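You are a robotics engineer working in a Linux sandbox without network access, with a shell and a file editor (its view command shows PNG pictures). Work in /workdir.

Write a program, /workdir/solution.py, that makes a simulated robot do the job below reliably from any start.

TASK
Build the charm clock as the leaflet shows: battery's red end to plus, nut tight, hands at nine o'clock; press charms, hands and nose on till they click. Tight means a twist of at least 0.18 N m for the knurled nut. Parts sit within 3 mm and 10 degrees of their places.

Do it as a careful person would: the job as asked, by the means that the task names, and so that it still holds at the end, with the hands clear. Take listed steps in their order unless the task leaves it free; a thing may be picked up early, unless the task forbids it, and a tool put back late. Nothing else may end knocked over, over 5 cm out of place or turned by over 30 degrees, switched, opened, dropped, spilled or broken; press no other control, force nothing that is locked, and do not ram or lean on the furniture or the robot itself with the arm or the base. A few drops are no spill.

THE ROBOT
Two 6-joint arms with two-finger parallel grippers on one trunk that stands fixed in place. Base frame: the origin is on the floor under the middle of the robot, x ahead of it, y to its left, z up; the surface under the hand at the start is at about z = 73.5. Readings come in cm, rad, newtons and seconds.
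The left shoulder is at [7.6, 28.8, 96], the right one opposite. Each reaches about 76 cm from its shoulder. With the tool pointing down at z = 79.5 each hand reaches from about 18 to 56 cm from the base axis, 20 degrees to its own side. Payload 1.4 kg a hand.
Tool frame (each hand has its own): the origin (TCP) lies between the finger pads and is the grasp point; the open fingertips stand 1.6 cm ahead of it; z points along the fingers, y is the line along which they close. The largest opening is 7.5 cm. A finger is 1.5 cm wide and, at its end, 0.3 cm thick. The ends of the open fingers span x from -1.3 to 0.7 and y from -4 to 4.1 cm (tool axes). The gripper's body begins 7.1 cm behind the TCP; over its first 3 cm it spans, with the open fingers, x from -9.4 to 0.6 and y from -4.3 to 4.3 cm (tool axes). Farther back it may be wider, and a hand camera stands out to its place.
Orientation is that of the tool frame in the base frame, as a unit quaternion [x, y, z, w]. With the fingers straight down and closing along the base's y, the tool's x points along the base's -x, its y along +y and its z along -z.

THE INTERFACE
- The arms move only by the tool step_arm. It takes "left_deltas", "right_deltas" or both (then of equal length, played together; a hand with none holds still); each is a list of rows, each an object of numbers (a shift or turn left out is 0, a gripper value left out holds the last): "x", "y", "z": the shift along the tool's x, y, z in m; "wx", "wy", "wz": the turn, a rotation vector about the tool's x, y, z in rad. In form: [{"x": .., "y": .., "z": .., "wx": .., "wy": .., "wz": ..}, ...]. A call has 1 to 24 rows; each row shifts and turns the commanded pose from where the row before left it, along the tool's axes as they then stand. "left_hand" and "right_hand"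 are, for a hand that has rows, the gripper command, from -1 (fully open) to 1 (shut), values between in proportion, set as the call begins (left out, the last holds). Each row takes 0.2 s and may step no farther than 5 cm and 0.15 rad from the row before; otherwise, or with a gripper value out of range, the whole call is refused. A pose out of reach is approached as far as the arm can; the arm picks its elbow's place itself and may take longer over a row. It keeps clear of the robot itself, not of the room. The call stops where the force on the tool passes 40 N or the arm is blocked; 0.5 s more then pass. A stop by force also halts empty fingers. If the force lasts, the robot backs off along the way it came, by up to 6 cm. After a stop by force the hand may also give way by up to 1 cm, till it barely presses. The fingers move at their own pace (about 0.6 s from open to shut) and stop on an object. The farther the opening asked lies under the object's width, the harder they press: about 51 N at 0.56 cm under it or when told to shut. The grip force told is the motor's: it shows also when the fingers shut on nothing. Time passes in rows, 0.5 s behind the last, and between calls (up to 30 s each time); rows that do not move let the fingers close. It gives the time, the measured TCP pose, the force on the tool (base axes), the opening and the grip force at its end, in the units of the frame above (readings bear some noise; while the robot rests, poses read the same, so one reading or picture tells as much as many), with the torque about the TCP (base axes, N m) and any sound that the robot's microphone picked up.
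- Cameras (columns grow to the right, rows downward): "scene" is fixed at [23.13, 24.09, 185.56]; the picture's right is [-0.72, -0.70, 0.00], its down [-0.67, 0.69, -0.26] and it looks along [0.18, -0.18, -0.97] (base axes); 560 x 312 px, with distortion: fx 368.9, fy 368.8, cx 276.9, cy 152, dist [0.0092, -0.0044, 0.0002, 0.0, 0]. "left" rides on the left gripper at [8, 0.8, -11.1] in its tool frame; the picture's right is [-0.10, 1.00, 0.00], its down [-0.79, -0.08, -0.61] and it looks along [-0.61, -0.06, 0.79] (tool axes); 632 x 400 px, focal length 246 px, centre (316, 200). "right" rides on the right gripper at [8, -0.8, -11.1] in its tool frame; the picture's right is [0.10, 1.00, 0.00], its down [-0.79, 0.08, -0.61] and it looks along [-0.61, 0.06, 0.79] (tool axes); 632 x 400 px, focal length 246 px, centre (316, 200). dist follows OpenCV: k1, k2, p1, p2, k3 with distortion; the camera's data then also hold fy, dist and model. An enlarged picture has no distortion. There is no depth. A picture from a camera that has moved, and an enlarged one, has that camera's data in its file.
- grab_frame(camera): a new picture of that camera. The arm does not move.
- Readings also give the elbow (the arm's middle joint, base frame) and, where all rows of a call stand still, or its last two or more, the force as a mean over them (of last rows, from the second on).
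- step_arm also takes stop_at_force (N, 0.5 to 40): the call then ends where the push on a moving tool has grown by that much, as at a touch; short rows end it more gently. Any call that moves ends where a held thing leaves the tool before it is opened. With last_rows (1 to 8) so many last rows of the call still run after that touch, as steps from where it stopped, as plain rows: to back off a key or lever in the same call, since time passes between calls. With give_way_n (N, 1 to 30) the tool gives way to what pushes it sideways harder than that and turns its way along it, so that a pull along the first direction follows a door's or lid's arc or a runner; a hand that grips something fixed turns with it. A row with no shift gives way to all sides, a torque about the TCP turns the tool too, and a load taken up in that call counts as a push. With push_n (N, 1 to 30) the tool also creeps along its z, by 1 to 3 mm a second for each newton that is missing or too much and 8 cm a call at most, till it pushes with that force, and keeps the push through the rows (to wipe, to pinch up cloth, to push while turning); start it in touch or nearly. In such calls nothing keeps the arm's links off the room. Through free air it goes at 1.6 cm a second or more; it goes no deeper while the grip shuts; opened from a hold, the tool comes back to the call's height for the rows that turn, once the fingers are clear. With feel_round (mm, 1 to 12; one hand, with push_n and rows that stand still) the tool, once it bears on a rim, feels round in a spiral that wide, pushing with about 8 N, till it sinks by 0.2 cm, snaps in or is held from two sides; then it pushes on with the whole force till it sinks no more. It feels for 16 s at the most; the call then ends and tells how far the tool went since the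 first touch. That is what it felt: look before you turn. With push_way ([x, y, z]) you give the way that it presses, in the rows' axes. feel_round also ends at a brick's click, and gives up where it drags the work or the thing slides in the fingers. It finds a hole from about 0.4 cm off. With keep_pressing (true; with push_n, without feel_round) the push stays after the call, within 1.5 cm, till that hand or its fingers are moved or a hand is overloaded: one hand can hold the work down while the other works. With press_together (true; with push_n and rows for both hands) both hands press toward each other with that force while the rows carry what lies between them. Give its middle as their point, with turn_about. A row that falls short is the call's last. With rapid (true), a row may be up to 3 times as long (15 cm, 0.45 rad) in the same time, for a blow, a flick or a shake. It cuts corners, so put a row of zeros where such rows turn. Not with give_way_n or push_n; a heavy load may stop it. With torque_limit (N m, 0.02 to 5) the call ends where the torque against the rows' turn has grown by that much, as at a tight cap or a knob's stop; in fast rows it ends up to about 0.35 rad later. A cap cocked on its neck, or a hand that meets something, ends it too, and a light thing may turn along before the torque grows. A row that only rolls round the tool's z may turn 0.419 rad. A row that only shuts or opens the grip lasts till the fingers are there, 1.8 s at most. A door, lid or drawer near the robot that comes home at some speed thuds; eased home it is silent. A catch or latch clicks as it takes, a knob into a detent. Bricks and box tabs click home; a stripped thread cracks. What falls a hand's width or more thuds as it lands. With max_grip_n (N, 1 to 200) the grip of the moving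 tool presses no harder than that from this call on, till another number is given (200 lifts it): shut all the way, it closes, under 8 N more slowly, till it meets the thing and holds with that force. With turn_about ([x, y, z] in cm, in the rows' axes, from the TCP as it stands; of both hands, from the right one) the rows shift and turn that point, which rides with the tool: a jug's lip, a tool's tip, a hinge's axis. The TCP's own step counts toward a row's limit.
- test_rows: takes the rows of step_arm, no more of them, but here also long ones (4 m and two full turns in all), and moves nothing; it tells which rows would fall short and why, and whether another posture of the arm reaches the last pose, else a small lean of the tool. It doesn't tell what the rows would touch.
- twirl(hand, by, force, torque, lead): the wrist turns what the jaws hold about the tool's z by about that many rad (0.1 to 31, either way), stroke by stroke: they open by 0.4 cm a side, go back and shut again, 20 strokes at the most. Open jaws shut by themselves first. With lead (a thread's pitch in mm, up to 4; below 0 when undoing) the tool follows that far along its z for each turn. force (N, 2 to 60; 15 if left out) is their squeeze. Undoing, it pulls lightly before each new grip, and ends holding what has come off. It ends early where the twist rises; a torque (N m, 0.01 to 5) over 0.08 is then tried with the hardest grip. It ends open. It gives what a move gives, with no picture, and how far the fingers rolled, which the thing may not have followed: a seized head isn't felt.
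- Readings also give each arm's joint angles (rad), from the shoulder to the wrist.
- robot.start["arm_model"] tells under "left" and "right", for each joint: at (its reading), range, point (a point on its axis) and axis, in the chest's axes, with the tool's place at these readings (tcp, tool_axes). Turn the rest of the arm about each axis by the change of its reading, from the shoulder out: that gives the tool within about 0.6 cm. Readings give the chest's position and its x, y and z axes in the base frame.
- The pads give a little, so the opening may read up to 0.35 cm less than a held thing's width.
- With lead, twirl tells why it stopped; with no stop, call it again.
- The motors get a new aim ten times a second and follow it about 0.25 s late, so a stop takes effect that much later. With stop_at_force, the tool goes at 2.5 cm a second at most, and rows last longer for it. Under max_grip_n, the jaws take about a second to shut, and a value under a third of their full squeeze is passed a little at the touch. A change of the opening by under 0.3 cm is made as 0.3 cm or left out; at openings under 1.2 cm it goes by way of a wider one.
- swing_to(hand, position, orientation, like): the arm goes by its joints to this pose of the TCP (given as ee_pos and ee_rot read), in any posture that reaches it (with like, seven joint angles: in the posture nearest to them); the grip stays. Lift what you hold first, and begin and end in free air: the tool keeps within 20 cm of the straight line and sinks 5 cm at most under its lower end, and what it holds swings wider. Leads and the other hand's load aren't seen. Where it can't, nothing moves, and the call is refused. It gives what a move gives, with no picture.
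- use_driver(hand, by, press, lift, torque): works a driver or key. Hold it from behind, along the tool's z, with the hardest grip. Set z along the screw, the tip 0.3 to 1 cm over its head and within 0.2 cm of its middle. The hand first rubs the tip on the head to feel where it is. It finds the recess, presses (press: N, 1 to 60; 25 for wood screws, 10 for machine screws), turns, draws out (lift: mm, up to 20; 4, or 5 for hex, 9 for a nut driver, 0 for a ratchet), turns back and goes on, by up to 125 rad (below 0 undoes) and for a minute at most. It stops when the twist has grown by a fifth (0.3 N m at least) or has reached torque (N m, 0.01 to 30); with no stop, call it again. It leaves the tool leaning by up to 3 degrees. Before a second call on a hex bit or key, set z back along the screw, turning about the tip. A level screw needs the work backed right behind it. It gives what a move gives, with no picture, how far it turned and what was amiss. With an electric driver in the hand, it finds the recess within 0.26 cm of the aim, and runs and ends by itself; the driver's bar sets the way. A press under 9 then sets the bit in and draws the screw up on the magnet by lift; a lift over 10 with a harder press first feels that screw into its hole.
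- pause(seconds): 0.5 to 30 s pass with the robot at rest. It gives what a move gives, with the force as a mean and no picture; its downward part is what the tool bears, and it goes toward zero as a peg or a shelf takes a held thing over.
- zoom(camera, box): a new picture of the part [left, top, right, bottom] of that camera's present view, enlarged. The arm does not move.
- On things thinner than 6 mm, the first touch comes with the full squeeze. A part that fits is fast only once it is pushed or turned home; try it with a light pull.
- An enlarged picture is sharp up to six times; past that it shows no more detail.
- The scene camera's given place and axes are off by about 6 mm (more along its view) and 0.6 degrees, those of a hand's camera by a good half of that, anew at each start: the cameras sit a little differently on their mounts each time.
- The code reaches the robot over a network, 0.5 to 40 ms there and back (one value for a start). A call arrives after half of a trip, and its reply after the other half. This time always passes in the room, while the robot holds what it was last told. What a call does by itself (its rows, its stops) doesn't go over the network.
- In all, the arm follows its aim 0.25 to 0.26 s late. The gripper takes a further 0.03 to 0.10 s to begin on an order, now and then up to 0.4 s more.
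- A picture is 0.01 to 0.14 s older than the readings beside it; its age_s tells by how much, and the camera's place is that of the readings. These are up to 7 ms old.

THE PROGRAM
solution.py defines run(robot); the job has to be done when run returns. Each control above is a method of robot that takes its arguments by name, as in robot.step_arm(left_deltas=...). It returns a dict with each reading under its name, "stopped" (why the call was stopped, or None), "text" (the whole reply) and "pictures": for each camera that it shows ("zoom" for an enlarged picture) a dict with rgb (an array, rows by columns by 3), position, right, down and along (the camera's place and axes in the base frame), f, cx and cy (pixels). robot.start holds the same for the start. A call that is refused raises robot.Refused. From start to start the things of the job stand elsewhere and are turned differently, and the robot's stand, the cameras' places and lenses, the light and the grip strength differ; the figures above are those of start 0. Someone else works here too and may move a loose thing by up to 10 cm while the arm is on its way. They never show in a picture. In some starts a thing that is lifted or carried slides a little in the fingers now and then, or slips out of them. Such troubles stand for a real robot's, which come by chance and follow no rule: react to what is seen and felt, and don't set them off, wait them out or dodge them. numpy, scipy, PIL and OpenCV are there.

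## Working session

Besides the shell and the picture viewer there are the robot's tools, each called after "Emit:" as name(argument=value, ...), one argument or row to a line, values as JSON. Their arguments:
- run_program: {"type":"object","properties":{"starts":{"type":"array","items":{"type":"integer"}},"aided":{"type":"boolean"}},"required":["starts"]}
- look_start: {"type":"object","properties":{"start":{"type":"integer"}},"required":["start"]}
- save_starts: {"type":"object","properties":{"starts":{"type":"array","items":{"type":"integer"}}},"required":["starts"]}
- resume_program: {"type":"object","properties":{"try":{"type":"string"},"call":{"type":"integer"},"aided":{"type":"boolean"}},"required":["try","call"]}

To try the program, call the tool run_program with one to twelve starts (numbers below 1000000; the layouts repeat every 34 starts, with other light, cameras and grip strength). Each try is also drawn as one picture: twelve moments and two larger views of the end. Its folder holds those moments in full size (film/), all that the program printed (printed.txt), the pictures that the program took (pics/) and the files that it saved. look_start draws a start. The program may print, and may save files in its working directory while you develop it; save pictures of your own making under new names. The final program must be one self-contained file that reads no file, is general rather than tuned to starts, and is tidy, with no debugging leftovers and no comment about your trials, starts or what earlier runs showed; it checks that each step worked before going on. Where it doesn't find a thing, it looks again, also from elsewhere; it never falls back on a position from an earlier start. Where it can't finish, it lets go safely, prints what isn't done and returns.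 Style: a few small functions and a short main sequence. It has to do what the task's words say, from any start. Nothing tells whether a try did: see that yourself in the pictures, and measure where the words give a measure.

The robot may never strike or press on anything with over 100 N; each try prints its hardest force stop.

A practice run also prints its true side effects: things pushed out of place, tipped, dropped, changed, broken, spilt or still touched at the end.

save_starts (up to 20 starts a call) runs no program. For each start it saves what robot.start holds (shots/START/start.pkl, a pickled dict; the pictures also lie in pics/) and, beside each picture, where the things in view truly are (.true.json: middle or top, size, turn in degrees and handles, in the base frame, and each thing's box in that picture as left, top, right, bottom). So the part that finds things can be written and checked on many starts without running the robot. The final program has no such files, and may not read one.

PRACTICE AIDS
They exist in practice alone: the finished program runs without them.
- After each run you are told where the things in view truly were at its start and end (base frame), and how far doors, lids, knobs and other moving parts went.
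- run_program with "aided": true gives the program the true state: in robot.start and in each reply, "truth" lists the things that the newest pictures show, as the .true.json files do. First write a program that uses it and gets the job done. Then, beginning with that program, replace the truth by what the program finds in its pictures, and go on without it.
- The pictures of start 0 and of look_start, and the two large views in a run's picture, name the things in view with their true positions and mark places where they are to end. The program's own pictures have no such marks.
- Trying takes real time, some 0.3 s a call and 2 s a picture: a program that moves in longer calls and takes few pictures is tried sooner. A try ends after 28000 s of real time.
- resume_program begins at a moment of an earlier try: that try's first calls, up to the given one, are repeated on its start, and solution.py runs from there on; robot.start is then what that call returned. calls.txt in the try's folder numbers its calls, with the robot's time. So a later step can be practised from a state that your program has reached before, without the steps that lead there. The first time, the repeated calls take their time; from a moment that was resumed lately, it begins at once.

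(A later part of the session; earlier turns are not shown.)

```bash
cd /workdir; cat src/f_bench.py src/g_plan.py
```

```text
# ---------------------------------------------------------------- what lies where

def lookouts(arm, more_swing=0, more_roll=0):
    """Poses from which an arm's camera covers its half of the table, from ever more sides. Angles are in degrees."""
    side = np.sign(arm.shoulder[1, 3])
    for swing, roll in ((-11, 11), (-38, 0), (16, 0)):
        for lift, bend, dip in ((35, 62, 83), (16, 93, 83), (46, 47, 72)):
            yield forward(arm.shoulder, np.radians([swing * side + more_swing, lift, bend, dip, 0, roll * side + more_roll]))


class Bench:
    """The two arms, and what is known of the things on the table."""

    def __init__(self, robot):
        self.arms = [Arm(robot, 'left'), Arm(robot, 'right')]
        self.base, self.home, self.load, self.tight = None, None, None, False
        self.loose, self.fitted, self.tried, self.upset = [], [], [], set()
        self.dice = np.random.default_rng(0)

    @property
    def dial_on(self):
        return any(thing.name == 'dial' for thing in self.fitted)

    def use(self, arm):
        for other in self.arms:
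            if other is not arm:
                other.park()

    def set_up(self):
        """Finds the base, calibrates both arms on it and looks the table over."""
        self.use(self.arms[0])
        base = self.find_base(self.arms[0])
        for arm in self.arms:
            self.use(arm)
            calibrate(arm, base, arm is self.arms[0])
            for pose in list(lookouts(arm))[:3]:
                self.scan(arm, pose, ['dial', *SMALL_PARTS])
        self.base, self.home = base, base.pose

    def find_base(self, arm):
        for pose in lookouts(arm):
            arm.travel(pose)
            tag('find')  # DBG
            base = find_large(arm.look(), 'base')
            if base:
                return base
        raise Trouble('the base is not to be seen')

    def scan(self, arm, pose, names):
        self.use(arm)
        arm.travel(pose, opening=WIDE_OPEN)
        tag('tile')  # DBG
        if 'dial' in names and not self.known('dial'):
            self.loose += filter(None, [find_large(arm.look(), 'dial')])
        width, height = arm.size / 2
        for left in (0, width / 2, width):
            self.notice(arm.look(box=[left, 0, left + width, height]), set(names) - {'dial'})

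    def kinds(self, names):
        """The kinds to look for. After a mishap, a part may lie any way up."""
        return [kind for kind in KINDS if kind in names or part_of(kind) in self.upset.intersection(names)]

    def screen(self, picture):
        """Marks the clock, with a little room round it, as hiding the mat in this picture."""
        if self.base:
            picture.screens += moved(self.base.model + self.clock(), self.base.pose @ np.diag([1.03, 1.03, 1, 1]))
        return picture

    def notice(self, picture, names):
        for thing in spot(self.screen(picture), self.kinds(names)):
            rivals = [other for other in self.loose if thing.overlaps(other)]
            if all(thing.score > other.score or self.surplus(thing.part) < 0 < self.surplus(other.part) for other in rivals):
                self.loose = [other for other in self.loose if other not in rivals] + [thing]

    def look_around(self, arm, place, name):
        """Looks for a thing that is not where it was: at once from here, then from above that place."""
        self.use(arm)
        self.notice(arm.look(), [name])
        for pose in list(viewpoints(arm, np.r_[place[:2], TABLE], 2)):
            arm.travel(pose, opening=WIDE_OPEN)
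            tag('around')  # DBG
            if name == 'dial':
                self.loose += filter(None, [None if self.known(name) else find_large(arm.look(), name)])
            else:
                self.notice(arm.look(place + prism(oval(13), 0)), [name])

    def look_on_clock(self, arm, name):
        """Looks for a thing that may have fallen on the clock."""
        self.use(arm)
        place = next(step.place for step in STEPS if step.name == name)
        level = DIAL_SEAT + DIAL_FACE if self.dial_on else BASE_TOP
        places = np.vstack([prism(oval(7.5, count=9), level), [[0, 0, max(level, DIAL_SEAT)], place[:3, 3]]])
        for pose in list(viewpoints(arm, self.base.pose[:3, 3], 3)):
            arm.travel(pose, opening=WIDE_OPEN)
            self.locate(arm, reach=1.2)
            tag('onclock')  # DBG
            picture, clock = arm.look(around(self.base, 4)), moved(self.clock(), self.base.pose)
            even, _, view = against_mat(picture)
            even = erased(picture, even, clock)
            fits = [identify(picture, even, view, name, place, 3.5, LEANING, 0.3, behind=clock)
                    for place in carry(self.base.pose, places)]
            fitted = [Thing(thing.name, self.base.pose @ thing.pose) for thing in self.fitted if thing.name == name]
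            best = max(fits, key=lambda fit: fit.score * (not any(map(fit.overlaps, fitted + self.known(name)))))
            log_text('on clock', name, best.share, best.likeness, (inv(self.base.pose) @ best.pose)[:3, 3], np.degrees(lean_of(best.pose)))  # DBG
            if best.share > 0.55 and best.score > 0.8:
                return self.loose.append(best)

    def known(self, name):
        """The best seen loose things of a name, as many as are still needed."""
        things = sorted((thing for thing in self.loose if thing.part == name), key=lambda thing: -thing.score)
        return things[:len(things) - self.surplus(name)]

    def surplus(self, name):
        """How many more things of a name seem to lie about than are still needed."""
        return sum(thing.part == name for thing in self.loose) - sum(step.name == name for step in STEPS[len(self.fitted):])

    def find(self, name):
        """The loose things of a name. If none is known, the arms search the table, the clock and under the beam."""
        for rounds in (slice(3), slice(3, None)):
            for arm in self.arms[::-1]:
                for pose in list(lookouts(arm, *self.dice.uniform(-8, 8, 2)))[rounds]:
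                    if not self.known(name):
                        self.scan(arm, pose, [name])
        for arm in self.arms:
            if not self.known(name) and name != 'dial':
                self.look_on_clock(arm, name)
        for y in (30, 10, -10, -30):
            if not self.known(name):
                self.look_around(self.arms[y < 0], np.array([BEAM_FRONT, y, TABLE]), name)
        return self.known(name)

    def bears(self, thing):
        """Whether a loose thing lies on the clock."""
        return thing.pose[2, 3] > TABLE + 0.7 and apart(thing.pose, self.base.pose) < 11 + thing.radius

    def resting(self, thing):
        """A loose thing's pose, set level on the table unless it lies on the clock."""
        return thing.pose if self.bears(thing) else flat(*thing.pose[:2, 3], TABLE, yaw_of(thing.pose))

    def close_up(self, arm, thing, margin):
        """A picture of a loose thing, what shows behind it, and how far it may lie from where it was seen."""
        picture = arm.look(around(thing, margin))
        return (picture, moved(self.clock(), self.base.pose), LEANING) if self.bears(thing) else (self.screen(picture), (), LYING)

    def confirm(self, arm, thing):
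        """Looks at a loose thing from close by and corrects its pose. Tells whether it is still there."""
        tag('hover')  # DBG
        picture, behind, spread = self.close_up(arm, thing, 2)
        even, _, view = against_mat(picture)
        place, reach = np.r_[thing.middle[:2], thing.pose[2, 3] if behind else TABLE], 0.6 if behind or thing.radius > 9 else 0.25
        matched = identify(picture, erased(picture, even, behind), view, thing.name, place, 2, spread, reach, behind=behind)
        refitted = Thing(thing.name, *refine(picture, thing.model, thing.pose, spread, 2 * reach, behind))
        seen = max(matched, refitted, key=lambda fit: fit.share + 0.1 * (fit is matched))
        log_text('hover', thing.name, matched.share, matched.likeness, refitted.share, (seen.middle - thing.middle), np.degrees(wrap(yaw_of(seen.pose) - yaw_of(thing.pose))), 'z', seen.pose[2, 3] - TABLE)  # DBG
        others = [] if seen.share > 0.7 or behind else filter(seen.overlaps, spot(picture, self.kinds(SMALL_PARTS)))
        others = [other for other in others if other.name != thing.name and other.share > seen.share + 0.2]
        self.loose += others
        if others: log_text('MISTAKEN', others[0].name, others[0].share)  # DBG
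        if others or seen.share < 0.4:
            return False
        thing.pose = min(seen.turns(), key=lambda pose: norm(pose[:3, :3] - thing.pose[:3, :3]))
        return True

    def clock(self):
        """A model of the clock as far as it is built. What may sit a little off its place is not traced."""
        layers, things = ([], self.fitted[1:]) if self.dial_on else (list(self.base.model), self.fitted)
        for thing in things:
            layers += [layer._replace(traced=layer.traced and thing.name == 'dial') for layer in thing.layers]
        stacked = [points_of(thing.layers)[:, 2].max() for thing in self.fitted if not thing.pose[:2, 3].any()]
        return layers + (shaft_model(max(stacked)) if stacked else [])

    def locate(self, arm, before=(), reach=0.6):
        """Corrects the clock's pose from where the hand is, as the base may slide. Tells whether it was seen."""
        prior = flat(*self.base.pose[:2, 3], TABLE, yaw_of(self.base.pose))
        for widen in (1, 2.5):
            tag('clock')  # DBG
            picture = arm.look(around(self.base, 1.5))
            pose, share = refine(picture, self.clock(), prior, (0.6, 0.6, 0.25, 0.01, 0.01, 0.06), reach * widen,
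                                 before=[*before, *picture.screens], start=self.base.pose)
            log_text('clock', share, untwist(inv(self.base.pose) @ pose) * [1, 1, 1, 57.3, 57.3, 57.3], 'z', pose[2, 3] - TABLE)  # DBG
            if share > 0.5:
                self.base.pose = pose
                return True
            arm.wait()
        return False

    def keep_track(self, arm, before=(), reach=1.2):
        if not self.locate(arm, before, reach):
            raise Trouble('the clock has moved')

    def find_clock(self, arm):
        """Looks for the clock from high above, wherever it may have got to."""
        self.use(arm)
        for pose in list(viewpoints(arm, self.base.pose[:3, 3], 4)):
            arm.travel(pose, opening=WIDE_OPEN)
            if self.locate(arm, reach=1.2):
                return
            seen = find_large(arm.look(), 'dial' if self.dial_on else 'base', level=DIAL_SEAT * self.dial_on)
            if seen:
                self.base.pose = flat(*seen.pose[:2, 3], TABLE, yaw_of(seen.pose))
                if self.locate(arm, reach=1.5):
                    return
        raise Trouble('the clock is not to be seen')

    def relief(self, without, additions=()):
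        lying = [layer for thing in self.loose if thing is not without for layer in thing.layers]
        return Relief(moved([*self.clock(), *additions], self.base.pose), lying)


class Relief:
    """A map of how high things stand, and a second one that leaves a wide berth round the clock."""
    CELL, CORNER, SHAPE = 0.2, np.array([0, -80]), (450, 800)

    def __init__(self, clock, others):
        clock, others = self.draw(clock), self.draw(others)
        self.heights = cv2.dilate(np.maximum(clock, others), np.ones((3, 3), np.uint8))
        self.berth = cv2.dilate(clock + (clock > TABLE), cv2.getStructuringElement(cv2.MORPH_ELLIPSE, (9, 9)))

    def draw(self, layers):
        heights = np.full(self.SHAPE, TABLE, np.float32)
        for piece in sorted((piece for layer in layers for piece in layer.pieces), key=lambda piece: piece[:, 2].max()):
            cv2.fillConvexPoly(heights, cv2.convexHull(np.array(self.cells(piece)[::-1]).T.copy()), float(piece[:, 2].max()))
        return heights

    def cells(self, points):
        cells = np.clip(np.round((points[..., :2] - self.CORNER) / self.CELL), 0, np.subtract(self.SHAPE, 1))
        return tuple(np.moveaxis(cells.astype(np.int32), -1, 0))

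    def blocked(self, points, heights):
        """For each set of points: the share that lies below a map."""
        return (points[..., 2] < heights[self.cells(points)] + 0.1).mean(-1)

    def free_spots(self, radius):
        """Places on the mat, within easy reach, that have nothing standing within that radius."""
        room = ndimage.distance_transform_edt(self.heights <= TABLE) * self.CELL
        places = np.array([(x, y, TABLE) for x in range(24, 54, 2) for y in range(-36, 46, 2)])
        rooms, spots = np.minimum(room[self.cells(places)], places[:, 0] - BEAM_FRONT), []
        for index in np.argsort(-np.minimum(rooms, radius + 3) + 0.01 * norm(places[:, :2] - [32, 5], axis=1)):
            if rooms[index] > radius and all(norm(places[index] - spot) > 7 for spot in spots):
                spots.append(places[index])
        return spots[:12]


# ---------------------------------------------------------------- choosing a hold

# A hold: the tool's pose in the part's frame, the part's width between the jaws, a cost, and whether it serves for fitting.
Hold = namedtuple('Hold', 'tool width cost exact')
# A move: with which arm and hold to take a thing, where to bring it, and whether that is its place on the clock.
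Move = namedtuple('Move', 'cost thing arm hold stop final')
DETOUR, CRAMPED = 1.0, 20


def tool_on(grip, pitch):
    """The tool's pose in a part's frame for a grip. Slanted fingers touch with a corner, so they are set a little ahead."""
    tool, ahead = pointing(grip.heading, pitch), np.interp(pitch, [-0.5, -0.1, 0.2, 0.4, 0.95], [-0.4, 0, 0, 0.15, 0.35])
    height = grip.tip - carry(tool, hand_points(0))[:, 2].min()
    return shift(*carry(flat(grip.x, grip.y, 0, grip.heading), [ahead, 0, 0])[:2] - carry(tool, PAD)[:2], height) @ tool


def holds_on(name, tried=()):
    """All holds on a kind of part. Those near one that was tried before cost more."""
    holds = []
    for pitch in np.radians([*range(-36, 50, 6), 51, 54]):
        for grip in KINDS[name].grips:
            tool = tool_on(grip, pitch)
            repeats = sum(norm((tool - other.tool)[:3, :3]) < 0.5 for other in tried)
            cost = grip.cost + (3 if pitch > -0.15 else 12) * (pitch - 0.05) ** 2 + 0.5 * max(repeats - 1, 0)
            holds.append(Hold(tool, grip.width, cost, grip.cost < 3))
    return holds


def sight_lines(arm, tools):
    """Points between the camera, as it hovers over each of these poses, and the near side of what lies there."""
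    near, camera = carry(tools, [[1.3, -1, 1], [1.3, 1, 1]]), carry(above(tools), [arm.lens[:3, 3]])
    return np.concatenate([near + share * (camera - near) for share in np.linspace(0.15, 0.9, 12)], axis=1)


def strain(arm, poses, holds, relief, gap):
    """For each pose of a part and each hold: how awkward that is for an arm; infinite where it cannot be done.

    The gap is what the fingers need to open. With a wide one the part is on the table, and the clock must be well away.
    """
    tools = np.reshape(poses, (-1, 1, 4, 4)) @ np.array([hold.tool for hold in holds])
    margin = np.minimum(arm.margin(tools), arm.margin(above(tools)))
    result = np.where(margin > 0.03, np.interp(margin, [0.03, 0.13, 0.25], [4, 0.6, 0]), np.inf)
    for index, hold in enumerate(holds):
        able = np.flatnonzero(result[:, index] < np.inf)
        if len(able):
            narrow, wide = (carry(tools[able, index], hand_points(hold.width + room)) for room in (gap, gap + 0.8))
            cost = 0.5 * (relief.blocked(wide, relief.heights) > 0)
            if gap > 0.5:
                share = relief.blocked(wide, relief.berth) + relief.blocked(sight_lines(arm, tools[able, index]), relief.heights)
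                cost += CRAMPED * ((share > 0) + 3 * share)
            result[able, index] += np.where(relief.blocked(narrow, relief.heights) > 0, np.inf, cost)
    return result


def best_holds(arm, poses, holds, relief, gap, extra=0):
    """The cheapest holds for a part in any of its equal poses: cost, hold and pose of each."""
    costs = strain(arm, poses, holds, relief, gap) + [hold.cost for hold in holds] + extra
    return [(costs[:, index].min(), holds[index], poses[costs[:, index].argmin()])
            for index in np.argsort(costs.min(0)) if costs[:, index].min() < np.inf]


def tipping_holds(arm, thing, stops, holds, relief):
    """The cheapest holds for tipping a fallen thing by nearly a quarter turn, over a stop where that can be done again."""
    tip = turn(0, -1.4 * np.sin(KINDS[thing.name].grips[0].heading))
    tip = shift(z=0.2 - carry(tip, points_of(thing.model))[:, 2].min()) @ tip
    leaning = [hold for hold in holds if hold.tool[2, 0] < -0.7]
    return best_holds(arm, stops @ tip, leaning, relief, 1.0, strain(arm, stops, leaning, relief, 1.0)) if stops else []


def route(bench, thing, goal, direct=True):
    """The cheapest next move toward the goal, or for a fallen thing toward lying upright.

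    Where no single hold suits both ends, the thing is first set down on a free spot, turned to suit the next hold.
    """
    relief, room, holds = bench.relief(thing), bench.relief(thing, FINISHED), holds_on(thing.name, bench.tried)
    exact = [hold for hold in holds if hold.exact]
    stops = [flat(*spot, yaw) for spot in room.free_spots(thing.radius + 1.5) for yaw in np.radians(np.arange(0, 360, 15))]
    picks = {arm: best_holds(arm, [bench.resting(thing)], holds, relief, 1.0) for arm in bench.arms}
    fits = {arm: tipping_holds(arm, thing, stops, exact, relief) if thing.fallen
            else best_holds(arm, Thing(thing.name, goal).turns(), exact, relief, 0.4) for arm in bench.arms}
    moves = [Move(cost + other, thing, arm, hold, pose, not thing.fallen) for arm in bench.arms for cost, hold, _ in picks[arm]
             for other, same, pose in fits[arm] if direct and same is hold]
    if stops and min((move.cost for move in moves), default=np.inf) > DETOUR:
        onward = np.full(len(stops), np.inf)
        for arm in bench.arms:
            if fits[arm]:
                costs, chosen, _ = zip(*fits[arm][:20])
                total = strain(arm, stops, chosen, room, 1.0) + costs + [hold.cost for hold in chosen]
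                onward = np.minimum(onward, total.min(1))
        for arm in bench.arms:
            if picks[arm]:
                costs, chosen, _ = zip(*picks[arm][:30])
                total = 0.5 * (strain(arm, stops, chosen, relief, 1.0) + costs) + onward[:, None] + DETOUR
                total += 0.005 * np.array([[apart(stop, thing.pose)] for stop in stops])
                stop, index = np.unravel_index(total.argmin(), total.shape)
                moves.append(Move(total.min(), thing, arm, chosen[index], stops[stop], False))
    return min(moves, key=lambda move: move.cost, default=Move(np.inf, thing, *[None] * 4))


def hemmed_in(bench, thing):
    """Whether the finished clock would keep both hands from a thing, or hide it from their cameras."""
    relief, holds = bench.relief(thing, FINISHED), holds_on(thing.name)
    return all(cost > CRAMPED for arm in bench.arms for cost, _, _ in best_holds(arm, [bench.resting(thing)], holds, relief, 1.4))
```

```bash
cd /workdir; cat src/h_handle.py src/i_fit.py src/j_main.py
```

```text
# ---------------------------------------------------------------- picking up and putting down

class Load:
    """A thing between an arm's fingers, with its pose in the tool frame."""

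    def __init__(self, arm, thing, grasp):
        self.arm, self.thing, self.grasp = arm, thing, grasp

    @property
    def pose(self):
        return self.arm.pose @ self.grasp

    @property
    def layers(self):
        return moved(self.thing.model, self.pose)

    @property
    def gone(self):
        return self.arm.opening < 0.6

    @property
    def tips(self):
        """The fingertips' height above the thing's underside."""
        return carry(inv(self.grasp), hand_points(0))[:, 2].min()

    def tool_at(self, pose, above=0.0):
        return shift(z=above) @ pose @ inv(self.grasp)

    def height(self, pose):
        return self.pose[2, 3] - pose[2, 3]

    def check(self, behind=()):
        """Looks at how the thing sits in the fingers, where it may have turned or slid."""
        if self.gone:
            raise Trouble(f'the {self.thing.part} slipped out')
        tag('held')  # DBG
        prior, model = self.pose, self.thing.model
        picture = self.arm.look(around(Thing(self.thing.name, prior), 0.7))
        fits = [refine(picture, model, prior, (0.3, 0.3, 0.15, 0.015, 0.015, 0.15), 0.4, behind)]
        if fits[0][1] < 0.55:
            guesses = [shift(*slide * self.arm.pose[:3, 0]) @ prior @ turn(2, yaw)
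                       for slide in (0, -0.5, 0.5) for yaw in (0, -0.3, 0.3)]
            fits += [refine(picture, model, guess, (0.4, 0.4, 0.25, 0.06, 0.06, 0.2), 0.5, behind) for guess in guesses]
        pose, share = max(fits, key=lambda fit: fit[1] + 0.1 * (fit is fits[0]))
        log_text('held', self.thing.name, [round(fit[1], 2) for fit in fits], untwist(inv(prior) @ pose) * [1, 1, 1, 57.3, 57.3, 57.3], self.arm.opening)  # DBG
        if share > 0.25:
            self.grasp = inv(self.arm.pose) @ pose
        return share > 0.25

    def let_go(self, gap):
        self.arm.relax()
        self.arm.grip(min(self.arm.opening + gap, WIDE_OPEN))
        self.arm.lift()

    def put_down(self, stop):
        """Sets the thing down on the table. From a tipped stop it settles into its next stance."""
        self.arm.travel(self.tool_at(stop, 1.2))
        self.check()
        if self.height(stop) < 2.7:
            self.arm.follow(self.arm.line(self.tool_at(stop, -0.15)), least=4)
        if self.height(stop) > 1.5:
            raise Trouble(f'the {self.thing.part} cannot be set down')
        pose, kind = self.pose, KINDS[self.thing.name]
        if self.thing.fallen and lean_of(stop) > 1:
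            self.thing.name, pose = kind.tips_to, pose @ kind.stance @ inv(KINDS[kind.tips_to].stance)
        self.thing.pose = flat(*pose[:2, 3], TABLE, yaw_of(pose))
        log_text('put', self.pose[:3, 3] - stop[:3, 3], self.arm.reply[self.arm.side + '_contact_force'])  # DBG
        self.let_go(1.3)


def encircle(bench, move, opening):
    """Brings the open fingers round a thing until a picture shows them well placed. Tells whether that came about."""
    thing, arm, hold, aim = move.thing, move.arm, move.hold, np.zeros(3)
    for attempt in range(7):
        arm.come_down(shift(*aim) @ thing.pose @ hold.tool, opening=opening)
        aim -= 0.4 * np.clip(arm.miss(thing.pose @ hold.tool), -0.3, 0.3)
        tag('round')  # DBG
        picture, behind, spread = bench.close_up(arm, thing, 0.8)
        pose, share = refine(picture, thing.model, thing.pose, np.divide(spread, 2), 0.4, behind)
        log_text('   round', share, 'by reading', arm.miss(thing.pose @ hold.tool), 'seen', arm.miss(pose @ hold.tool))  # DBG
        if share > 0.35:
            thing.pose = pose
        miss = norm(arm.miss(thing.pose @ hold.tool) / [0.5, 0.5, 0.14 + 0.015 * attempt])
        if miss < 1:
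            return True
        arm.lift()
        if miss > 5:
            break
    return False


def take_hold(bench, move):
    """Shuts the fingers on a thing. Unless it is then held as planned, it is let go and None is returned."""
    thing, arm, hold = move.thing, move.arm, move.hold
    opening = min(hold.width + 1.4, WIDE_OPEN)
    if not encircle(bench, move, opening):
        return None
    grasp = inv(arm.pose) @ thing.pose
    load = Load(arm, thing, shift(y=inv(hold.tool)[1, 3] - grasp[1, 3]) @ grasp)
    arm.shut()
    log_text('gripped', arm.opening, hold.width, arm.miss(thing.pose @ hold.tool), arm.reply[arm.side + '_grip_force'])  # DBG
    if not load.gone and (not hold.exact or abs(arm.opening + 0.1 - hold.width) < 0.45):
        seen = load.check(moved(bench.clock(), bench.base.pose) if bench.bears(thing) else ())
        log_text('   grasp error', (inv(load.grasp) - hold.tool)[:3] @ np.r_[PAD, 1], 'tips', load.tips)  # DBG
        reaches = arm.margin(load.tool_at(move.stop)) > min(arm.margin(move.stop @ hold.tool) - 0.03, 0.12)
        square = arm.opening > hold.width - 0.16 - 0.03 * len(bench.tried)
        if not move.final or seen and reaches and square and load.tips > KINDS[thing.name].least_tip:
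            return load
    return load.let_go(opening - arm.opening)


def pick_up(bench, move):
    """Takes a thing off the table. Returns None if it has to be looked at again first."""
    thing, arm, hold = move.thing, move.arm, move.hold
    bench.tried.append(hold)
    bench.use(arm)
    arm.travel(above(thing.pose @ hold.tool), opening=min(hold.width + 2, WIDE_OPEN))
    before = thing.pose
    if not bench.confirm(arm, thing):
        bench.loose.remove(thing)
        bench.look_around(arm, before[:3, 3], thing.part)
        return None
    if norm(untwist(inv(before) @ thing.pose) * [1, 1, 1, 0, 0, 5]) > 1.5 or arm.margin(bench.resting(thing) @ hold.tool) < 0.02:
        return None
    bench.load = take_hold(bench, move)
    if bench.load:
        arm.lift()
    return bench.load


def next_move(bench, things, goal, direct=True):
    move = min((route(bench, thing, goal, direct) for thing in things), key=lambda move: move.cost - move.thing.score)
    if move.arm: log_text('route', move.thing.name, move.thing.pose[:2, 3], move.cost, move.arm.side, 'final' if move.final else move.stop[:2, 3], 'pitch', np.degrees(np.arcsin(-move.hold.tool[2, 0])), 'width', move.hold.width)  # DBG
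    return move if move.cost < np.inf else None


def slide_clock(bench, goal):
    """Takes the clock by the dial's muzzle and slides it over the mat to a pose. Returns the arm that did it."""
    seat, relief = shift(z=DIAL_SEAT), bench.relief(None)
    holds = [hold._replace(width=hold.width + 0.8) for hold in holds_on('dial', bench.tried)]
    choices = [(cost - 20 * min(arm.margin(goal @ seat @ hold.tool), 0.25), arm, hold) for arm in bench.arms
               for cost, hold, _ in best_holds(arm, [bench.base.pose @ seat], holds, relief, 0.4)]
    if not choices:
        raise Trouble('the clock is out of reach')
    _, arm, hold = min(choices, key=lambda choice: choice[0])
    bench.use(arm)
    arm.travel(above(bench.base.pose @ seat @ hold.tool), opening=hold.width + 0.8)
    bench.keep_track(arm)
    arm.come_round(bench.base.pose @ seat @ hold.tool)
    arm.shut()
    load = Load(arm, bench.base, inv(arm.pose) @ bench.base.pose)
    log_text('slide', goal[:2, 3], arm.side, arm.opening, np.degrees(np.arcsin(-hold.tool[2, 0])))  # DBG
    if abs(arm.opening - 4.5) < 0.4:
        arm.follow(arm.line(load.tool_at(goal)), stride=1, rest=3)
    bench.base.pose = load.pose
    log_text('slid', load.pose[:2, 3], arm.reply[arm.side + '_contact_force'])  # DBG
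    load.let_go(1.6)
    bench.keep_track(arm)
    return arm


def uncover(bench, name, things):
    """Slides the clock away from a thing that it hems in, or else from under each of the dial's ears, and looks there."""
    home = bench.home[:3, 3]

    def merit(way):
        return norm(home + way - hidden) - sum(norm(home + way - thing.middle) < 10 + thing.radius for thing in bench.loose)

    for hidden in [thing.middle for thing in things] or home + [[8, 8, 0], [8, -8, 0]]:
        if norm(hidden - home) < 18 and not bench.known(name):
            way = max(prism(oval(10, count=12), 0)[3:10], key=merit)
            bench.look_around(slide_clock(bench, shift(*way) @ bench.home), hidden, name)
    if not bench.known(name):
        slide_home(bench)


def slide_home(bench):
    """Brings the clock back to where it stood at first, if it has got far from there."""
    if bench.dial_on and (apart(bench.base.pose, bench.home) > 3 or abs(yaw_of(inv(bench.home) @ bench.base.pose)) > 0.3):
        slide_clock(bench, bench.home)


def fetch(bench, step):
    """Takes up a step's part in a hold that suits its place. Returns the load and that place, turned to suit."""
    for _ in range(14):
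        things = bench.find(step.name)
        move = things and next_move(bench, things, bench.base.pose @ step.place)
        if not move:
            bench.loose = [thing for thing in bench.loose if thing not in things]
            if step.name in bench.upset and bench.dial_on:
                uncover(bench, step.name, things)
            bench.upset.add(step.name)
            raise Trouble(f'no {step.name} is to be seen within reach')
        load = pick_up(bench, move)
        if load and move.final:
            return load, inv(bench.base.pose) @ move.stop
        if load:
            load.put_down(move.stop)
            bench.load = None
    raise Trouble(f'the {step.name} could not be taken up')


def bring_near(bench, step):
    """Moves the step's parts that would be hard to get at beside the finished clock."""
    for _ in range(6):
        things = [thing for thing in bench.known(step.name) if hemmed_in(bench, thing)]
        move = things and next_move(bench, things, bench.base.pose @ step.place, direct=False)
        if not move:
            return
        load = pick_up(bench, move)
        if load:
            load.put_down(move.stop)
            bench.load = None


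def set_aside(bench):
    """Raises the hands, and sets down on a free spot what one of them still holds."""
    for arm in bench.arms:
        if arm.pose[2, 3] < CRUISE:
            arm.relax()
            arm.follow(arm.line(above(arm.pose, 2)), least=2)
            if arm.follow([arm.raised(arm.joints, height) for height in np.linspace(arm.pose[2, 3], CRUISE, 6)], least=2):
                arm.move(shift(x=3) @ arm.pose)
    load = bench.load
    if load and not load.gone:
        relief = bench.relief(load.thing, FINISHED)
        stops = [flat(*spot, yaw_of(load.pose) + yaw)
                 for spot in relief.free_spots(load.thing.radius + 1.5) for yaw in (0, -0.8, 0.8)]
        hold, chance = Hold(inv(load.grasp), load.arm.opening, 0, False), bench.dice.uniform(0, 0.3, (len(stops), 1))
        choices = stops and best_holds(load.arm, stops, [hold], relief, 1.0, chance)
        load.put_down(choices[0][2] if choices else load.thing.pose)
        bench.load = None


def recover(bench):
    """After a mishap: frees the hands, looks for what has slipped, and finds the clock anew."""
    if bench.load:
        bench.upset.add(bench.load.thing.part)
    set_aside(bench)
    load, bench.load = bench.load, None
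    if load:
        name, place, count = load.thing.part, load.pose[:3, 3], len(bench.known(load.thing.part))
        bench.loose.remove(load.thing)
        bench.look_around(load.arm, place, name)
        if len(bench.known(name)) < count and name != 'dial':
            bench.look_on_clock(load.arm, name)
    if bench.base and not any(map(bench.bears, bench.known('dial'))):
        bench.find_clock(bench.arms[0])


# ---------------------------------------------------------------- fitting the parts

TOUCH, PRESSES, NUT_PUSH, TIGHT = 3, (8, 16, 22), 7, 0.36


def lower(load, goal, step):
    """Lowers a load in short moves, each aimed anew, until it is down or does not yield to a light push."""
    arm, stalls, push = load.arm, 0, 0
    arm.move(load.tool_at(goal, step.entry + 0.4), least=4)
    report('near', load, goal)  # DBG
    for _ in range(20):
        height = load.height(goal)
        if stalls < 2:
            arm.follow(arm.line(load.tool_at(goal, max(height - 0.7, step.rest - 0.35))), push, least=5)
        else:
            push = TOUCH
            arm.press(push)
        report('down', load, goal)  # DBG
        stalls = stalls + 1 if load.height(goal) > height - 0.2 else 0
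        if load.gone or load.height(goal) < step.rest + 0.1 or stalls == 3:
            break
    if stalls < 3:
        arm.press(TOUCH)


def press_home(arm):
    """Presses harder and harder until it clicks."""
    for push in PRESSES:
        if not arm.clicked:
            arm.press(push)
            log_text('   press', push, arm.reply[arm.side + '_contact_force'], arm.clicked)  # DBG


def touch_down(bench, load, place, step, aim, leeway):
    """Looks at the clock and the load, lowers it and looks again. Returns how far from its place it has come to rest."""
    sighted = step.name != 'dial'
    if sighted:
        bench.keep_track(load.arm, load.layers, 0.6)
    load.check(moved(bench.clock(), bench.base.pose))
    if load.tips < KINDS[step.name].least_tip - leeway:
        raise Trouble(f'the {step.name} has slid too deep between the fingers')
    load.arm.clicked = False
    lower(load, shift(*aim) @ bench.base.pose @ place, step)
    report('touch', load, bench.base.pose @ place)  # DBG
    if sighted:
        bench.locate(load.arm, load.layers)
    return (load.pose - bench.base.pose @ place)[:3, 3]


def seat(bench, load, place, step):
    """Brings a load down on its place and presses it home. Where it does not go in, it is lifted and aimed anew.

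    The click may come as late as the start of that lift; the hand then goes back down, as the clock hangs on the part.
    The dial hides the shaft from the camera, so its aim goes round the expected place instead.
    A part that has had a mishap and will not click is taken to be face down, which may look just the same.
    """
    arm, blind, aim, refusals = load.arm, step.name == 'dial', np.zeros(2), 0
    arm.travel(load.tool_at(bench.base.pose @ place, step.entry + 1.5))
    for attempt in range(9):
        miss = touch_down(bench, load, place, step, aim, 0.02 * max(6 - attempt, 0))
        log_text('   MISS', step.name, arm.side, 'aim', aim * 10, 'miss', miss * 10, 'tips', load.tips)  # DBG
        entered = not load.gone and miss[2] < step.rest + 0.5 and norm(miss[:2]) < step.slack
        if entered and step.clicks:
            press_home(arm)
        arm.press(0)
        down = arm.pose
        if arm.clicked or entered and not step.clicks:
            return
        arm.lift(max(step.entry - miss[2], 0) + 4.5)
        if arm.clicked:
            return arm.move(down, least=4, rest=3)
        refusals += entered
        if refusals == 3:
            break
        arm.move(load.tool_at(bench.base.pose @ place, max(step.entry, miss[2]) + 1.5), least=2, rest=2)
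        aim = oval(0.3, count=7)[3 * attempt % 7] * (attempt > 0) if blind else aim - 0.5 * np.clip(miss[:2], -0.2, 0.2)
    if refusals == 3 and f'{step.name}, face down' in bench.kinds([step.name]):
        load.thing.name += ', face down'
    raise Trouble(f'the {step.name} does not go on')


def nut_strokes(bench):
    """The arm with the best stroke round the shaft, and its tool's poses relative to the nut's seat."""
    axis, choices = bench.base.pose @ shift(z=DIAL_SEAT + MUZZLE_TOP), []
    for arm in bench.arms:
        outward = np.arctan2(*(axis - arm.shoulder)[1::-1, 3])
        for pitch in np.arange(0.1, 0.7, 0.05):
            tools = np.array([tool_on(Grip(heading, 0, 0, 0, 0.3, 0), pitch) for heading in outward + np.arange(2, -2, -0.06)])
            margins = arm.margin(shift(*axis[:3, 3]) @ tools)
            for least in (0.2, 0.1):
                runs, count = ndimage.label(margins > least)
                if count:
                    stroke = tools[runs == np.bincount(runs[runs > 0]).argmax()]
                    choices.append((min(len(stroke), 45) - 40 * pitch + 500 * least * (len(stroke) > 12), arm, stroke))
    if not choices:
        raise Trouble('the nut is out of reach')
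    return max(choices, key=lambda choice: choice[0])[1:]


def screw(arm, tools, slow):
    """Turns the gripped nut through these poses, leaning on it so that the clock stays put.

    Once the twist has grown it goes on in a few short steps. Returns how many of these are left, or None when the nut is tight.
    """
    done = 0
    while done < len(tools) - 1 and arm.opening > 2:
        part = tools[done + 1:done + (2 if slow else 22)]
        stopped = arm.follow(list(inverse(arm.shoulder, part)), NUT_PUSH, rest=2 if slow else 0, least=3 if slow else 1,
                             **({} if slow else {'torque_limit': 0.12}))
        log_text('screw', slow, arm.torque, (arm.pose @ np.r_[PAD, 1] - tools[0] @ np.r_[PAD, 1])[:3], np.degrees(yaw_of(arm.pose @ turn(1, np.pi))), arm.opening, arm.reply[arm.side + '_contact_force'][2], stopped)  # DBG
        if slow and arm.torque > TIGHT:
            return None
        slow = 3 if stopped or arm.torque > 0.13 else max(slow - 1, 0)
        done = max(done + 1, norm(tools[:, :3, :3] - arm.pose[:3, :3], axis=(1, 2)).argmin())
    return slow


def nut_gap(bench, arm):
    """How far the camera sees the nut above its seat."""
    bench.keep_track(arm)
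    dial, nut = (Thing(thing.name, bench.base.pose @ thing.pose) for thing in bench.fitted[1:3])
    tag('nut')  # DBG
    picture = arm.look(around(nut, 1.5))
    pose, _ = refine(picture, nut.model, nut.pose, (0.05, 0.05, 0.5, 0.005, 0.005, 0.01), 0.4, dial.layers,
                     moved(shaft_model(5.9), bench.base.pose) + picture.screens)
    log_text('nut gap', (pose - nut.pose)[2, 3], _)  # DBG
    return (pose - nut.pose)[2, 3]


def tighten(bench):
    """Screws the nut down stroke by stroke until the twist shows that it is tight."""
    arm, tools = nut_strokes(bench)
    bench.use(arm)
    slow = 0
    for stroke in range(1500 // len(tools)):
        axis = shift(*carry(bench.base.pose, [0, 0, DIAL_SEAT + MUZZLE_TOP]))
        if stroke:
            back = norm(tools[:, :3, :3] - arm.pose[:3, :3], axis=(1, 2)).argmin()
            arm.follow(list(inverse(arm.shoulder, shift(z=1.2) @ axis @ tools[back::-1][::-2][::-1])), rest=3)
        else:
            arm.travel(shift(z=1.2) @ axis @ tools[0], opening=4.2)
        bench.keep_track(arm)
        axis = shift(*carry(bench.base.pose, [0, 0, DIAL_SEAT + MUZZLE_TOP]))
        arm.come_round(axis @ tools[0])
        arm.grip(0)
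        if abs(arm.opening - 2.45) < 0.25:
            level = shift(z=(arm.pose - axis @ tools[0])[2, 3])
            log_text('nut grip', arm.opening, (arm.pose - axis @ tools[0])[:3, 3])  # DBG
            arm.press(NUT_PUSH)
            slow = screw(arm, level @ axis @ tools, slow)
        arm.relax()
        arm.grip(4.2)
        if slow is None:
            arm.lift()
            if nut_gap(bench, arm) > 0.25:
                raise Trouble('the nut has stuck above its seat')
            bench.tight = True
            return
    raise Trouble('the nut does not get tight')


def fit(bench, step):
    """Does one step of the leaflet."""
    load, place = fetch(bench, step)
    seat(bench, load, place, step)
    bench.load = None
    bench.loose.remove(load.thing)
    bench.fitted.append(Thing(step.name, place))
    load.let_go(0.8)
    bench.locate(load.arm, reach=1.2)
    tag('after'); load.arm.look(around(Thing(step.name, bench.base.pose @ place), 1))  # DBG
    log_text('truth', [(t['centre'], t['foot_top_z'], t['yaw'], t['tilt']) for t in load.arm.robot.last.get('truth', []) if step.name in t['name'] and norm(t['centre'][:2] - (bench.base.pose @ place)[:2, 3]) < 4], (bench.base.pose @ place)[:3, 3], np.degrees(yaw_of(bench.base.pose @ place)))  # DBG


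# ---------------------------------------------------------------- the job

ATTEMPTS = 8


def persist(bench, action, *arguments):
    """Does something, and after a mishap sorts things out and tries again."""
    bench.tried = []
    for attempt in range(ATTEMPTS):
        try:
            if attempt:
                recover(bench)
            return action(bench, *arguments)
        except Exception:
            log_text('TROUBLE', sys.exc_info()[1] if sys.exc_info()[0] is Trouble else 'Error ' + traceback.format_exc())  # DBG
            bench.tried += bench.tried[-1:]
            if attempt == ATTEMPTS - 1:
                raise


def build(bench):
    if bench.base: return resume(bench)  # DBG
    persist(bench, Bench.set_up)
    snap(bench, 'setup'); log_text('LOOSE', sorted(t.name for t in bench.loose))  # DBG
    for step in STEPS[2:]:
        persist(bench, bring_near, step)
    snap(bench, 'near'); return resume(bench)  # DBG
    for step in STEPS:
        persist(bench, fit, step)
        if step.name == 'nut':
            persist(bench, tighten)
        persist(bench, slide_home)


def withdraw(bench):
    """Lets go of what is held and takes both hands out of the way."""
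    set_aside(bench)
    for arm in bench.arms:
        arm.park()


def run(robot):
    bench = Bench(robot)
    try:
        build(bench)
        print('The clock is built.')
    except Exception as trouble:
        left = [step.name for step in STEPS[len(bench.fitted):]]
        print(f'Stopped, as {trouble}. Not done:', ', '.join(['tightening the nut'] * (not bench.tight) + left))
    for _ in range(ATTEMPTS):
        try:
            return withdraw(bench)
        except Exception as trouble:
            print(f'The hands are not clear yet, as {trouble}.')
```

```bash
cd /workdir; cat dev/w4.py dev/w3.py dev/x18.py dev/x13.py dev/dbg.py dev/lib.py dev/ed.py
```

```text
exec(open('/workdir/dev/lib.py').read())
run,name=sys.argv[1],sys.argv[2]; P=np.array([float(x) for x in sys.argv[3].split(',')]); lo,hi=map(int,sys.argv[4].split(','))
ims=[]
for e in pics(loadlog(run)):
    if lo<=e['call']<=hi and e['tag'] in ('tile','around','hover'):
        pic=picof(e); u=pic.project(P)
        if (u>15).all() and (u<pic.size-15).all():
            F=[t for t in spot(pic,[name]) if norm(t.middle[:2]-P[:2])<3]
            print(e['call'],e['tag'],pic.camera[:3,3].round(),round(pic.nearest,1),[(t.middle[:2].round(1),round(t.share,2),round(t.likeness,2)) for t in F])
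            even,mat,view=against_mat(pic); a=np.clip(even,0,255).astype(np.uint8); a[~view]//=3; a[view&~mat,0]=np.maximum(a[view&~mat,0],200)
            im=np.hstack([rgbof(e),a]); im=cv2.resize(im,(632,200),interpolation=cv2.INTER_AREA); cv2.putText(im,f"{e['call']}",(3,12),0,0.45,(255,255,0)); ims.append(im)
ims=ims[:10]; ims+=[np.zeros((200,632,3),np.uint8)]*(-len(ims)%2)
cv2.imwrite('/tmp/a.png',np.vstack([np.hstack(ims[i:i+2]) for i in range(0,len(ims),2)])[...,::-1])
exec(open('/workdir/dev/lib.py').read())
for run in sys.argv[1:]:
    n=0
    for e in pics(loadlog(run)):
        if e['tag'] not in('tile','around'): continue
        pic=picof(e); corners=pic.on_plane(np.array([[0,0],[632,0],[0,400],[632,400.]]),TABLE)
        if corners[:,0].min()>16: continue
        n+=1
        if n>26: break
        F=[t for t in spot(pic,SMALL_PARTS) if t.middle[0]<21]
        print(run,e['call'],round(pic.nearest,1),[(t.name,t.middle[:2].round(1),round(t.share,2),round(t.likeness,2)) for t in F]) if F else None
    print(run,n)


def resume(bench):
    pass


def plant(bench, name, x, y):
    for _ in range(4):
        thing = bench.known(name)[0]
        relief, holds = bench.relief(thing), [h for h in holds_on(name) if h.tool[2, 0] > 0.4]
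        stops = [flat(x, y, TABLE, yaw) for yaw in np.radians(np.arange(0, 360, 15))]
        moves = [Move(c + d, thing, arm, hold, pose, False) for arm in bench.arms for c, hold, _ in best_holds(arm, [bench.resting(thing)], holds, relief, 1.0)
                 for d, same, pose in best_holds(arm, stops, [hold], relief, 1.0)]
        if not moves:
            m = next_move(bench, [thing], bench.base.pose @ STEPS[3].place, direct=False)
            stop = flat(30, y * 0.6, TABLE, yaw_of(m.stop))
            load = pick_up(bench, m)
            if load: load.put_down(m.stop); bench.load = None
            continue
        m = min(moves, key=lambda m: m.cost + bench.dice.uniform(0, 3))
        load = pick_up(bench, m)
        if load:
            arm = load.arm
            arm.travel(above(load.tool_at(m.stop))); arm.move(load.tool_at(m.stop, 0.6), least=3); arm.move(load.tool_at(m.stop, -0.1), least=4)
            thing.pose = flat(*load.pose[:2, 3], TABLE, yaw_of(load.pose)); load.let_go(1.3); bench.load = None
            log_text('PLANTED', name, thing.pose[:2, 3]); return thing


def get(bench, name):
    for _ in range(6):
        things = bench.find(name)
        things = [min(things, key=lambda t: t.pose[0, 3])] if things else things
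        move = things and next_move(bench, things, bench.base.pose @ STEPS[3].place, direct=False)
        if not move: raise Trouble('none')
        load = pick_up(bench, move)
        if load:
            load.put_down(move.stop); bench.load = None
            log_text('GOT', name); return


def main(bench, extra):
    for name, x, y, forget in [('yellow bear', 17.5, -13, 1), ('heart', 16.6, -25, 0), ('red bear', 16.5, -4, 1), ('star', 17, 8, 0), ('blue bear', 18.3, 8, 0), ('battery', 16.8, 20, 1), ('hour hand', 18.5, 0, 1)]:
        log_text('STEP', 0, name)
        try:
            bench.tried = []
            thing = plant(bench, name, x, y)
            if not thing: log_text('TROUBLE not planted'); continue
            for arm in bench.arms: arm.park()
            if forget: bench.loose.remove(thing)
            else: thing.pose = shift(*bench.dice.uniform(-0.3, 0.3, 2)) @ thing.pose
            bench.tried = []
            get(bench, name)
        except Trouble as t:
            log_text('TROUBLE', t); set_aside(bench); bench.load = None
    withdraw(bench)
    print('DONE')


def resume(bench):
    for step in STEPS[len(bench.fitted):]:
        log_text('STEP', len(bench.fitted), step.name)
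        persist(bench, fit, step)
        if step.name == 'nut':
            persist(bench, tighten)
        persist(bench, slide_home)
        snap(bench, step.name)
    log_text('DONE'); print('DONE')


def main(bench,extra):
    try:
        build(bench)
    finally:
        withdraw(bench)
import pickle, sys, time, traceback
TAG = ['']
def wrap(angle, period=2 * np.pi): return (angle + period / 2) % period - period / 2
CALLS = [0]
def tag(t): TAG[0] = t
class Counted:
    def __init__(self, robot): self._r = robot; self.start = robot.start; self.Refused = robot.Refused; self.last = robot.start
    def __getattr__(self, name):
        f = getattr(self._r, name)
        def call(**kw):
            CALLS[0] += 1
            self.last = f(**kw)
            return self.last
        return call
def log(kind, arm, **kw):
    e = dict(kind=kind, call=CALLS[0], tag=TAG[0], side=arm.side, reading=arm.reading, offsets=arm.offsets, pose=arm.pose, lens=arm.lens, opening=arm.opening, truth=arm.robot.last.get('truth'), **kw)
    if kind == 'pic':
        d = dict(kw['data']); d['rgb'] = cv2.imencode('.png', d['rgb'][..., ::-1])[1]; e['data'] = d
    else:
        e['reply'] = {k: v for k, v in arm.reply.items() if k != 'pictures'}
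        extra = [l for l in arm.reply['text'].split('\n') if not l.startswith(('time', 'left_', 'right_', 'chest', 'stops so far', 'heard')) and 'joints allow' not in l]
        if any(l.strip() for l in extra): log_text('   >>', ' | '.join(l for l in extra if l.strip())[:400])
    with open('log.pkl', 'ab') as f: pickle.dump(e, f)
np.set_printoptions(precision=2, suppress=True, linewidth=170)
def log_text(*a):
    with open('text.txt', 'a') as f: print(f'[{CALLS[0]}]', *[round(float(x), 2) if isinstance(x, (float, np.floating)) else x for x in a], file=f)
def report(label, load, goal):
    arm = load.arm; log_text('  ', label, (untwist(inv(goal) @ load.pose) * [10, 10, 10, 57.3, 57.3, 57.3]).round(1), 'F', arm.reply[arm.side + '_contact_force'], arm.reply.get('heard') or '')
def freeze(x):
    if isinstance(x, Thing): return ('Thing', x.name, x.pose, x.share, x.likeness)
    if isinstance(x, list): return [freeze(y) for y in x]
    return x
def thaw(x):
    if isinstance(x, tuple) and len(x) == 5 and isinstance(x[0], str) and x[0] == 'Thing': return Thing(*x[1:])
    if isinstance(x, list): return [thaw(y) for y in x]
    return x
def snap(bench, label, **extra):
    arms = [{k: ({a: b for a, b in v.items() if a != 'pictures'} if k == 'reply' else v) for k, v in arm.__dict__.items() if k != 'robot'} for arm in bench.arms]
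    state = dict(call=CALLS[0], arms=arms, bench={k: freeze(v) for k, v in bench.__dict__.items() if k not in ('arms', 'tried', 'dice')}, extra={k: freeze(v) for k, v in extra.items()})
    pickle.dump(state, open(f'state_{CALLS[0]}.pkl', 'wb')); log_text('SNAP', label)
def restore(robot, state):
    CALLS[0] = state['call']
    bench = Bench.__new__(Bench); bench.load = None; bench.tried = []; bench.dice = np.random.default_rng(0); bench.tight = False; bench.upset = set(); bench.__dict__.update({k: thaw(v) for k, v in state['bench'].items()}); bench.arms = []
    for d in state['arms']:
        arm = Arm.__new__(Arm); arm.load = np.zeros(6); arm.clicked = False; arm.torque = 0; arm.__dict__.update(d); arm.robot = robot; bench.arms.append(arm)
    if not hasattr(bench, 'home'): bench.home = bench.base.pose
    for t in bench.fitted:
        if t.pose[2, 3] > 50: t.pose = [s.place for s in STEPS if s.name == t.name][0]
    return bench, {k: thaw(v) for k, v in state['extra'].items()}
def run(robot):
    robot = Counted(robot)
    try:
        if 'STATE' in globals():
            import base64
            bench, extra = restore(robot, pickle.loads(base64.b64decode(STATE)))
        else:
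            bench, extra = Bench(robot), None
        main(bench, extra)
    except Exception:
        log_text(traceback.format_exc()); print(traceback.format_exc().strip().split("\n")[-1][:150])
import glob,pickle,json,sys,time
src=''.join(open(f).read() for f in sorted(glob.glob('/workdir/src/[a-y]_*.py')))
exec(compile(src,'src','exec'))
from mont import montage
np.set_printoptions(precision=2,suppress=True,linewidth=170)
def mkpic(d,cam=None,fingers=()): return Picture(d['rgb'],d['f'],(d['cx'],d['cy']),camera_pose(d) if cam is None else cam,fingers)
def overlay(pic,things,im=None,extra=()):
    im=pic.rgb.copy() if im is None else im
    for t in things:
        L=t.layers if isinstance(t,Thing) else t
        P=outline_samples(pic,L,range(len(L)))[0]
        for u in pic.project(P).astype(int): im[u[1],u[0]]=(0,0,255)
        if isinstance(t,Thing):
            u=pic.project(t.pose[:3,3]).astype(int); cv2.putText(im,f'{t.name} {t.share:.2f}',(int(u[0])-20,int(u[1])-12),0,0.35,(255,255,0))
    return im
SMALL=SMALL_PARTS
def loadlog(run):
    f=open(sorted(glob.glob(f'/workdir/runs/{run}*/log.pkl'),key=len)[0],'rb'); L=[]
    while True:
        try: e=pickle.load(f)
        except EOFError: return L
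        e['i']=len(L); L.append(e)
def rgbof(e): return np.ascontiguousarray(cv2.imdecode(e['data']['rgb'],1)[...,::-1])
def poseof(e,offsets=None): return e['pose'] if 'pose' in e else forward(SHOULDERS[e['side']],e['reading']+(e['offsets'] if offsets is None else offsets))
def picof(e,offsets=None,lens=None):
    d=e['data']; P=poseof(e,offsets)
    return Picture(rgbof(e),d['f'],(d['cx'],d['cy']),P@(e['lens'] if lens is None else lens),moved(finger_model(e['opening']),P))
def pics(L,t=''): return [e for e in L if e['kind']=='pic' and e['tag'].startswith(t)]
def log(*a,**k): pass
def tag(t): pass
def log_text(*a): print(*[round(float(x), 2) if isinstance(x, (float, np.floating)) else x for x in a])
import re
NAMES={'bear face dial':'dial','clock battery':'battery','knurled nut':'nut','pink heart charm':'heart','gold star charm':'star','hour hand':'hour hand','minute hand':'minute hand'}
def truth_things(lst):
    out=[]
    for t in lst:
        n=NAMES.get(t['name'],t['name'].replace(' charm',''))
        if 'nose' in n: n='nose'
        if n not in KINDS: continue
        yaw=np.radians(t['yaw']+(90 if n=='hour hand' else 0)); P=points_of(KINDS[n].model); mid=(P.min(0)+P.max(0))/2
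        out.append(Thing(n,flat(*t['centre'][:2],t['foot_top_z'][0],yaw)@shift(-mid[0],-mid[1],0),1))
    return out
def truth_of(k):
    T={}
    for f in glob.glob(f'/workdir/shots/{k%34}/pics/*.true.json'):
        for t in json.load(open(f))['things']: T[(t['name'],tuple(t['centre']))]=t
    return truth_things(T.values())
def fake(run,call):
    S=pickle.load(open(f'/workdir/runs/{run}/state_{call}.pkl','rb'))
    th=lambda x: Thing(*x[1:]) if isinstance(x,tuple) else [th(y) for y in x] if isinstance(x,list) else x
    b=Bench.__new__(Bench); b.tried=[]; b.dice=np.random.default_rng(0); b.tight=False; b.upset=set(); b.__dict__.update({k:th(v) for k,v in S['bench'].items()}); b.arms=[]
    for d in S['arms']:
        a=Arm.__new__(Arm); a.__dict__.update(d); b.arms.append(a)
    return b
def sub(path, a, b, n=1):
    path='/workdir/src/'+path if '/' not in path else path
    s=open(path).read(); assert s.count(a)>=1, (path,a); s=s.replace(a,b) if n==0 else s.replace(a,b,n); open(path,'w').write(s)
def between(path, a, b, new):
    path='/workdir/src/'+path if '/' not in path else path
    s=open(path).read(); i=s.index(a); j=s.index(b,i) if b else len(s); open(path,'w').write(s[:i]+new+s[j:])
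```

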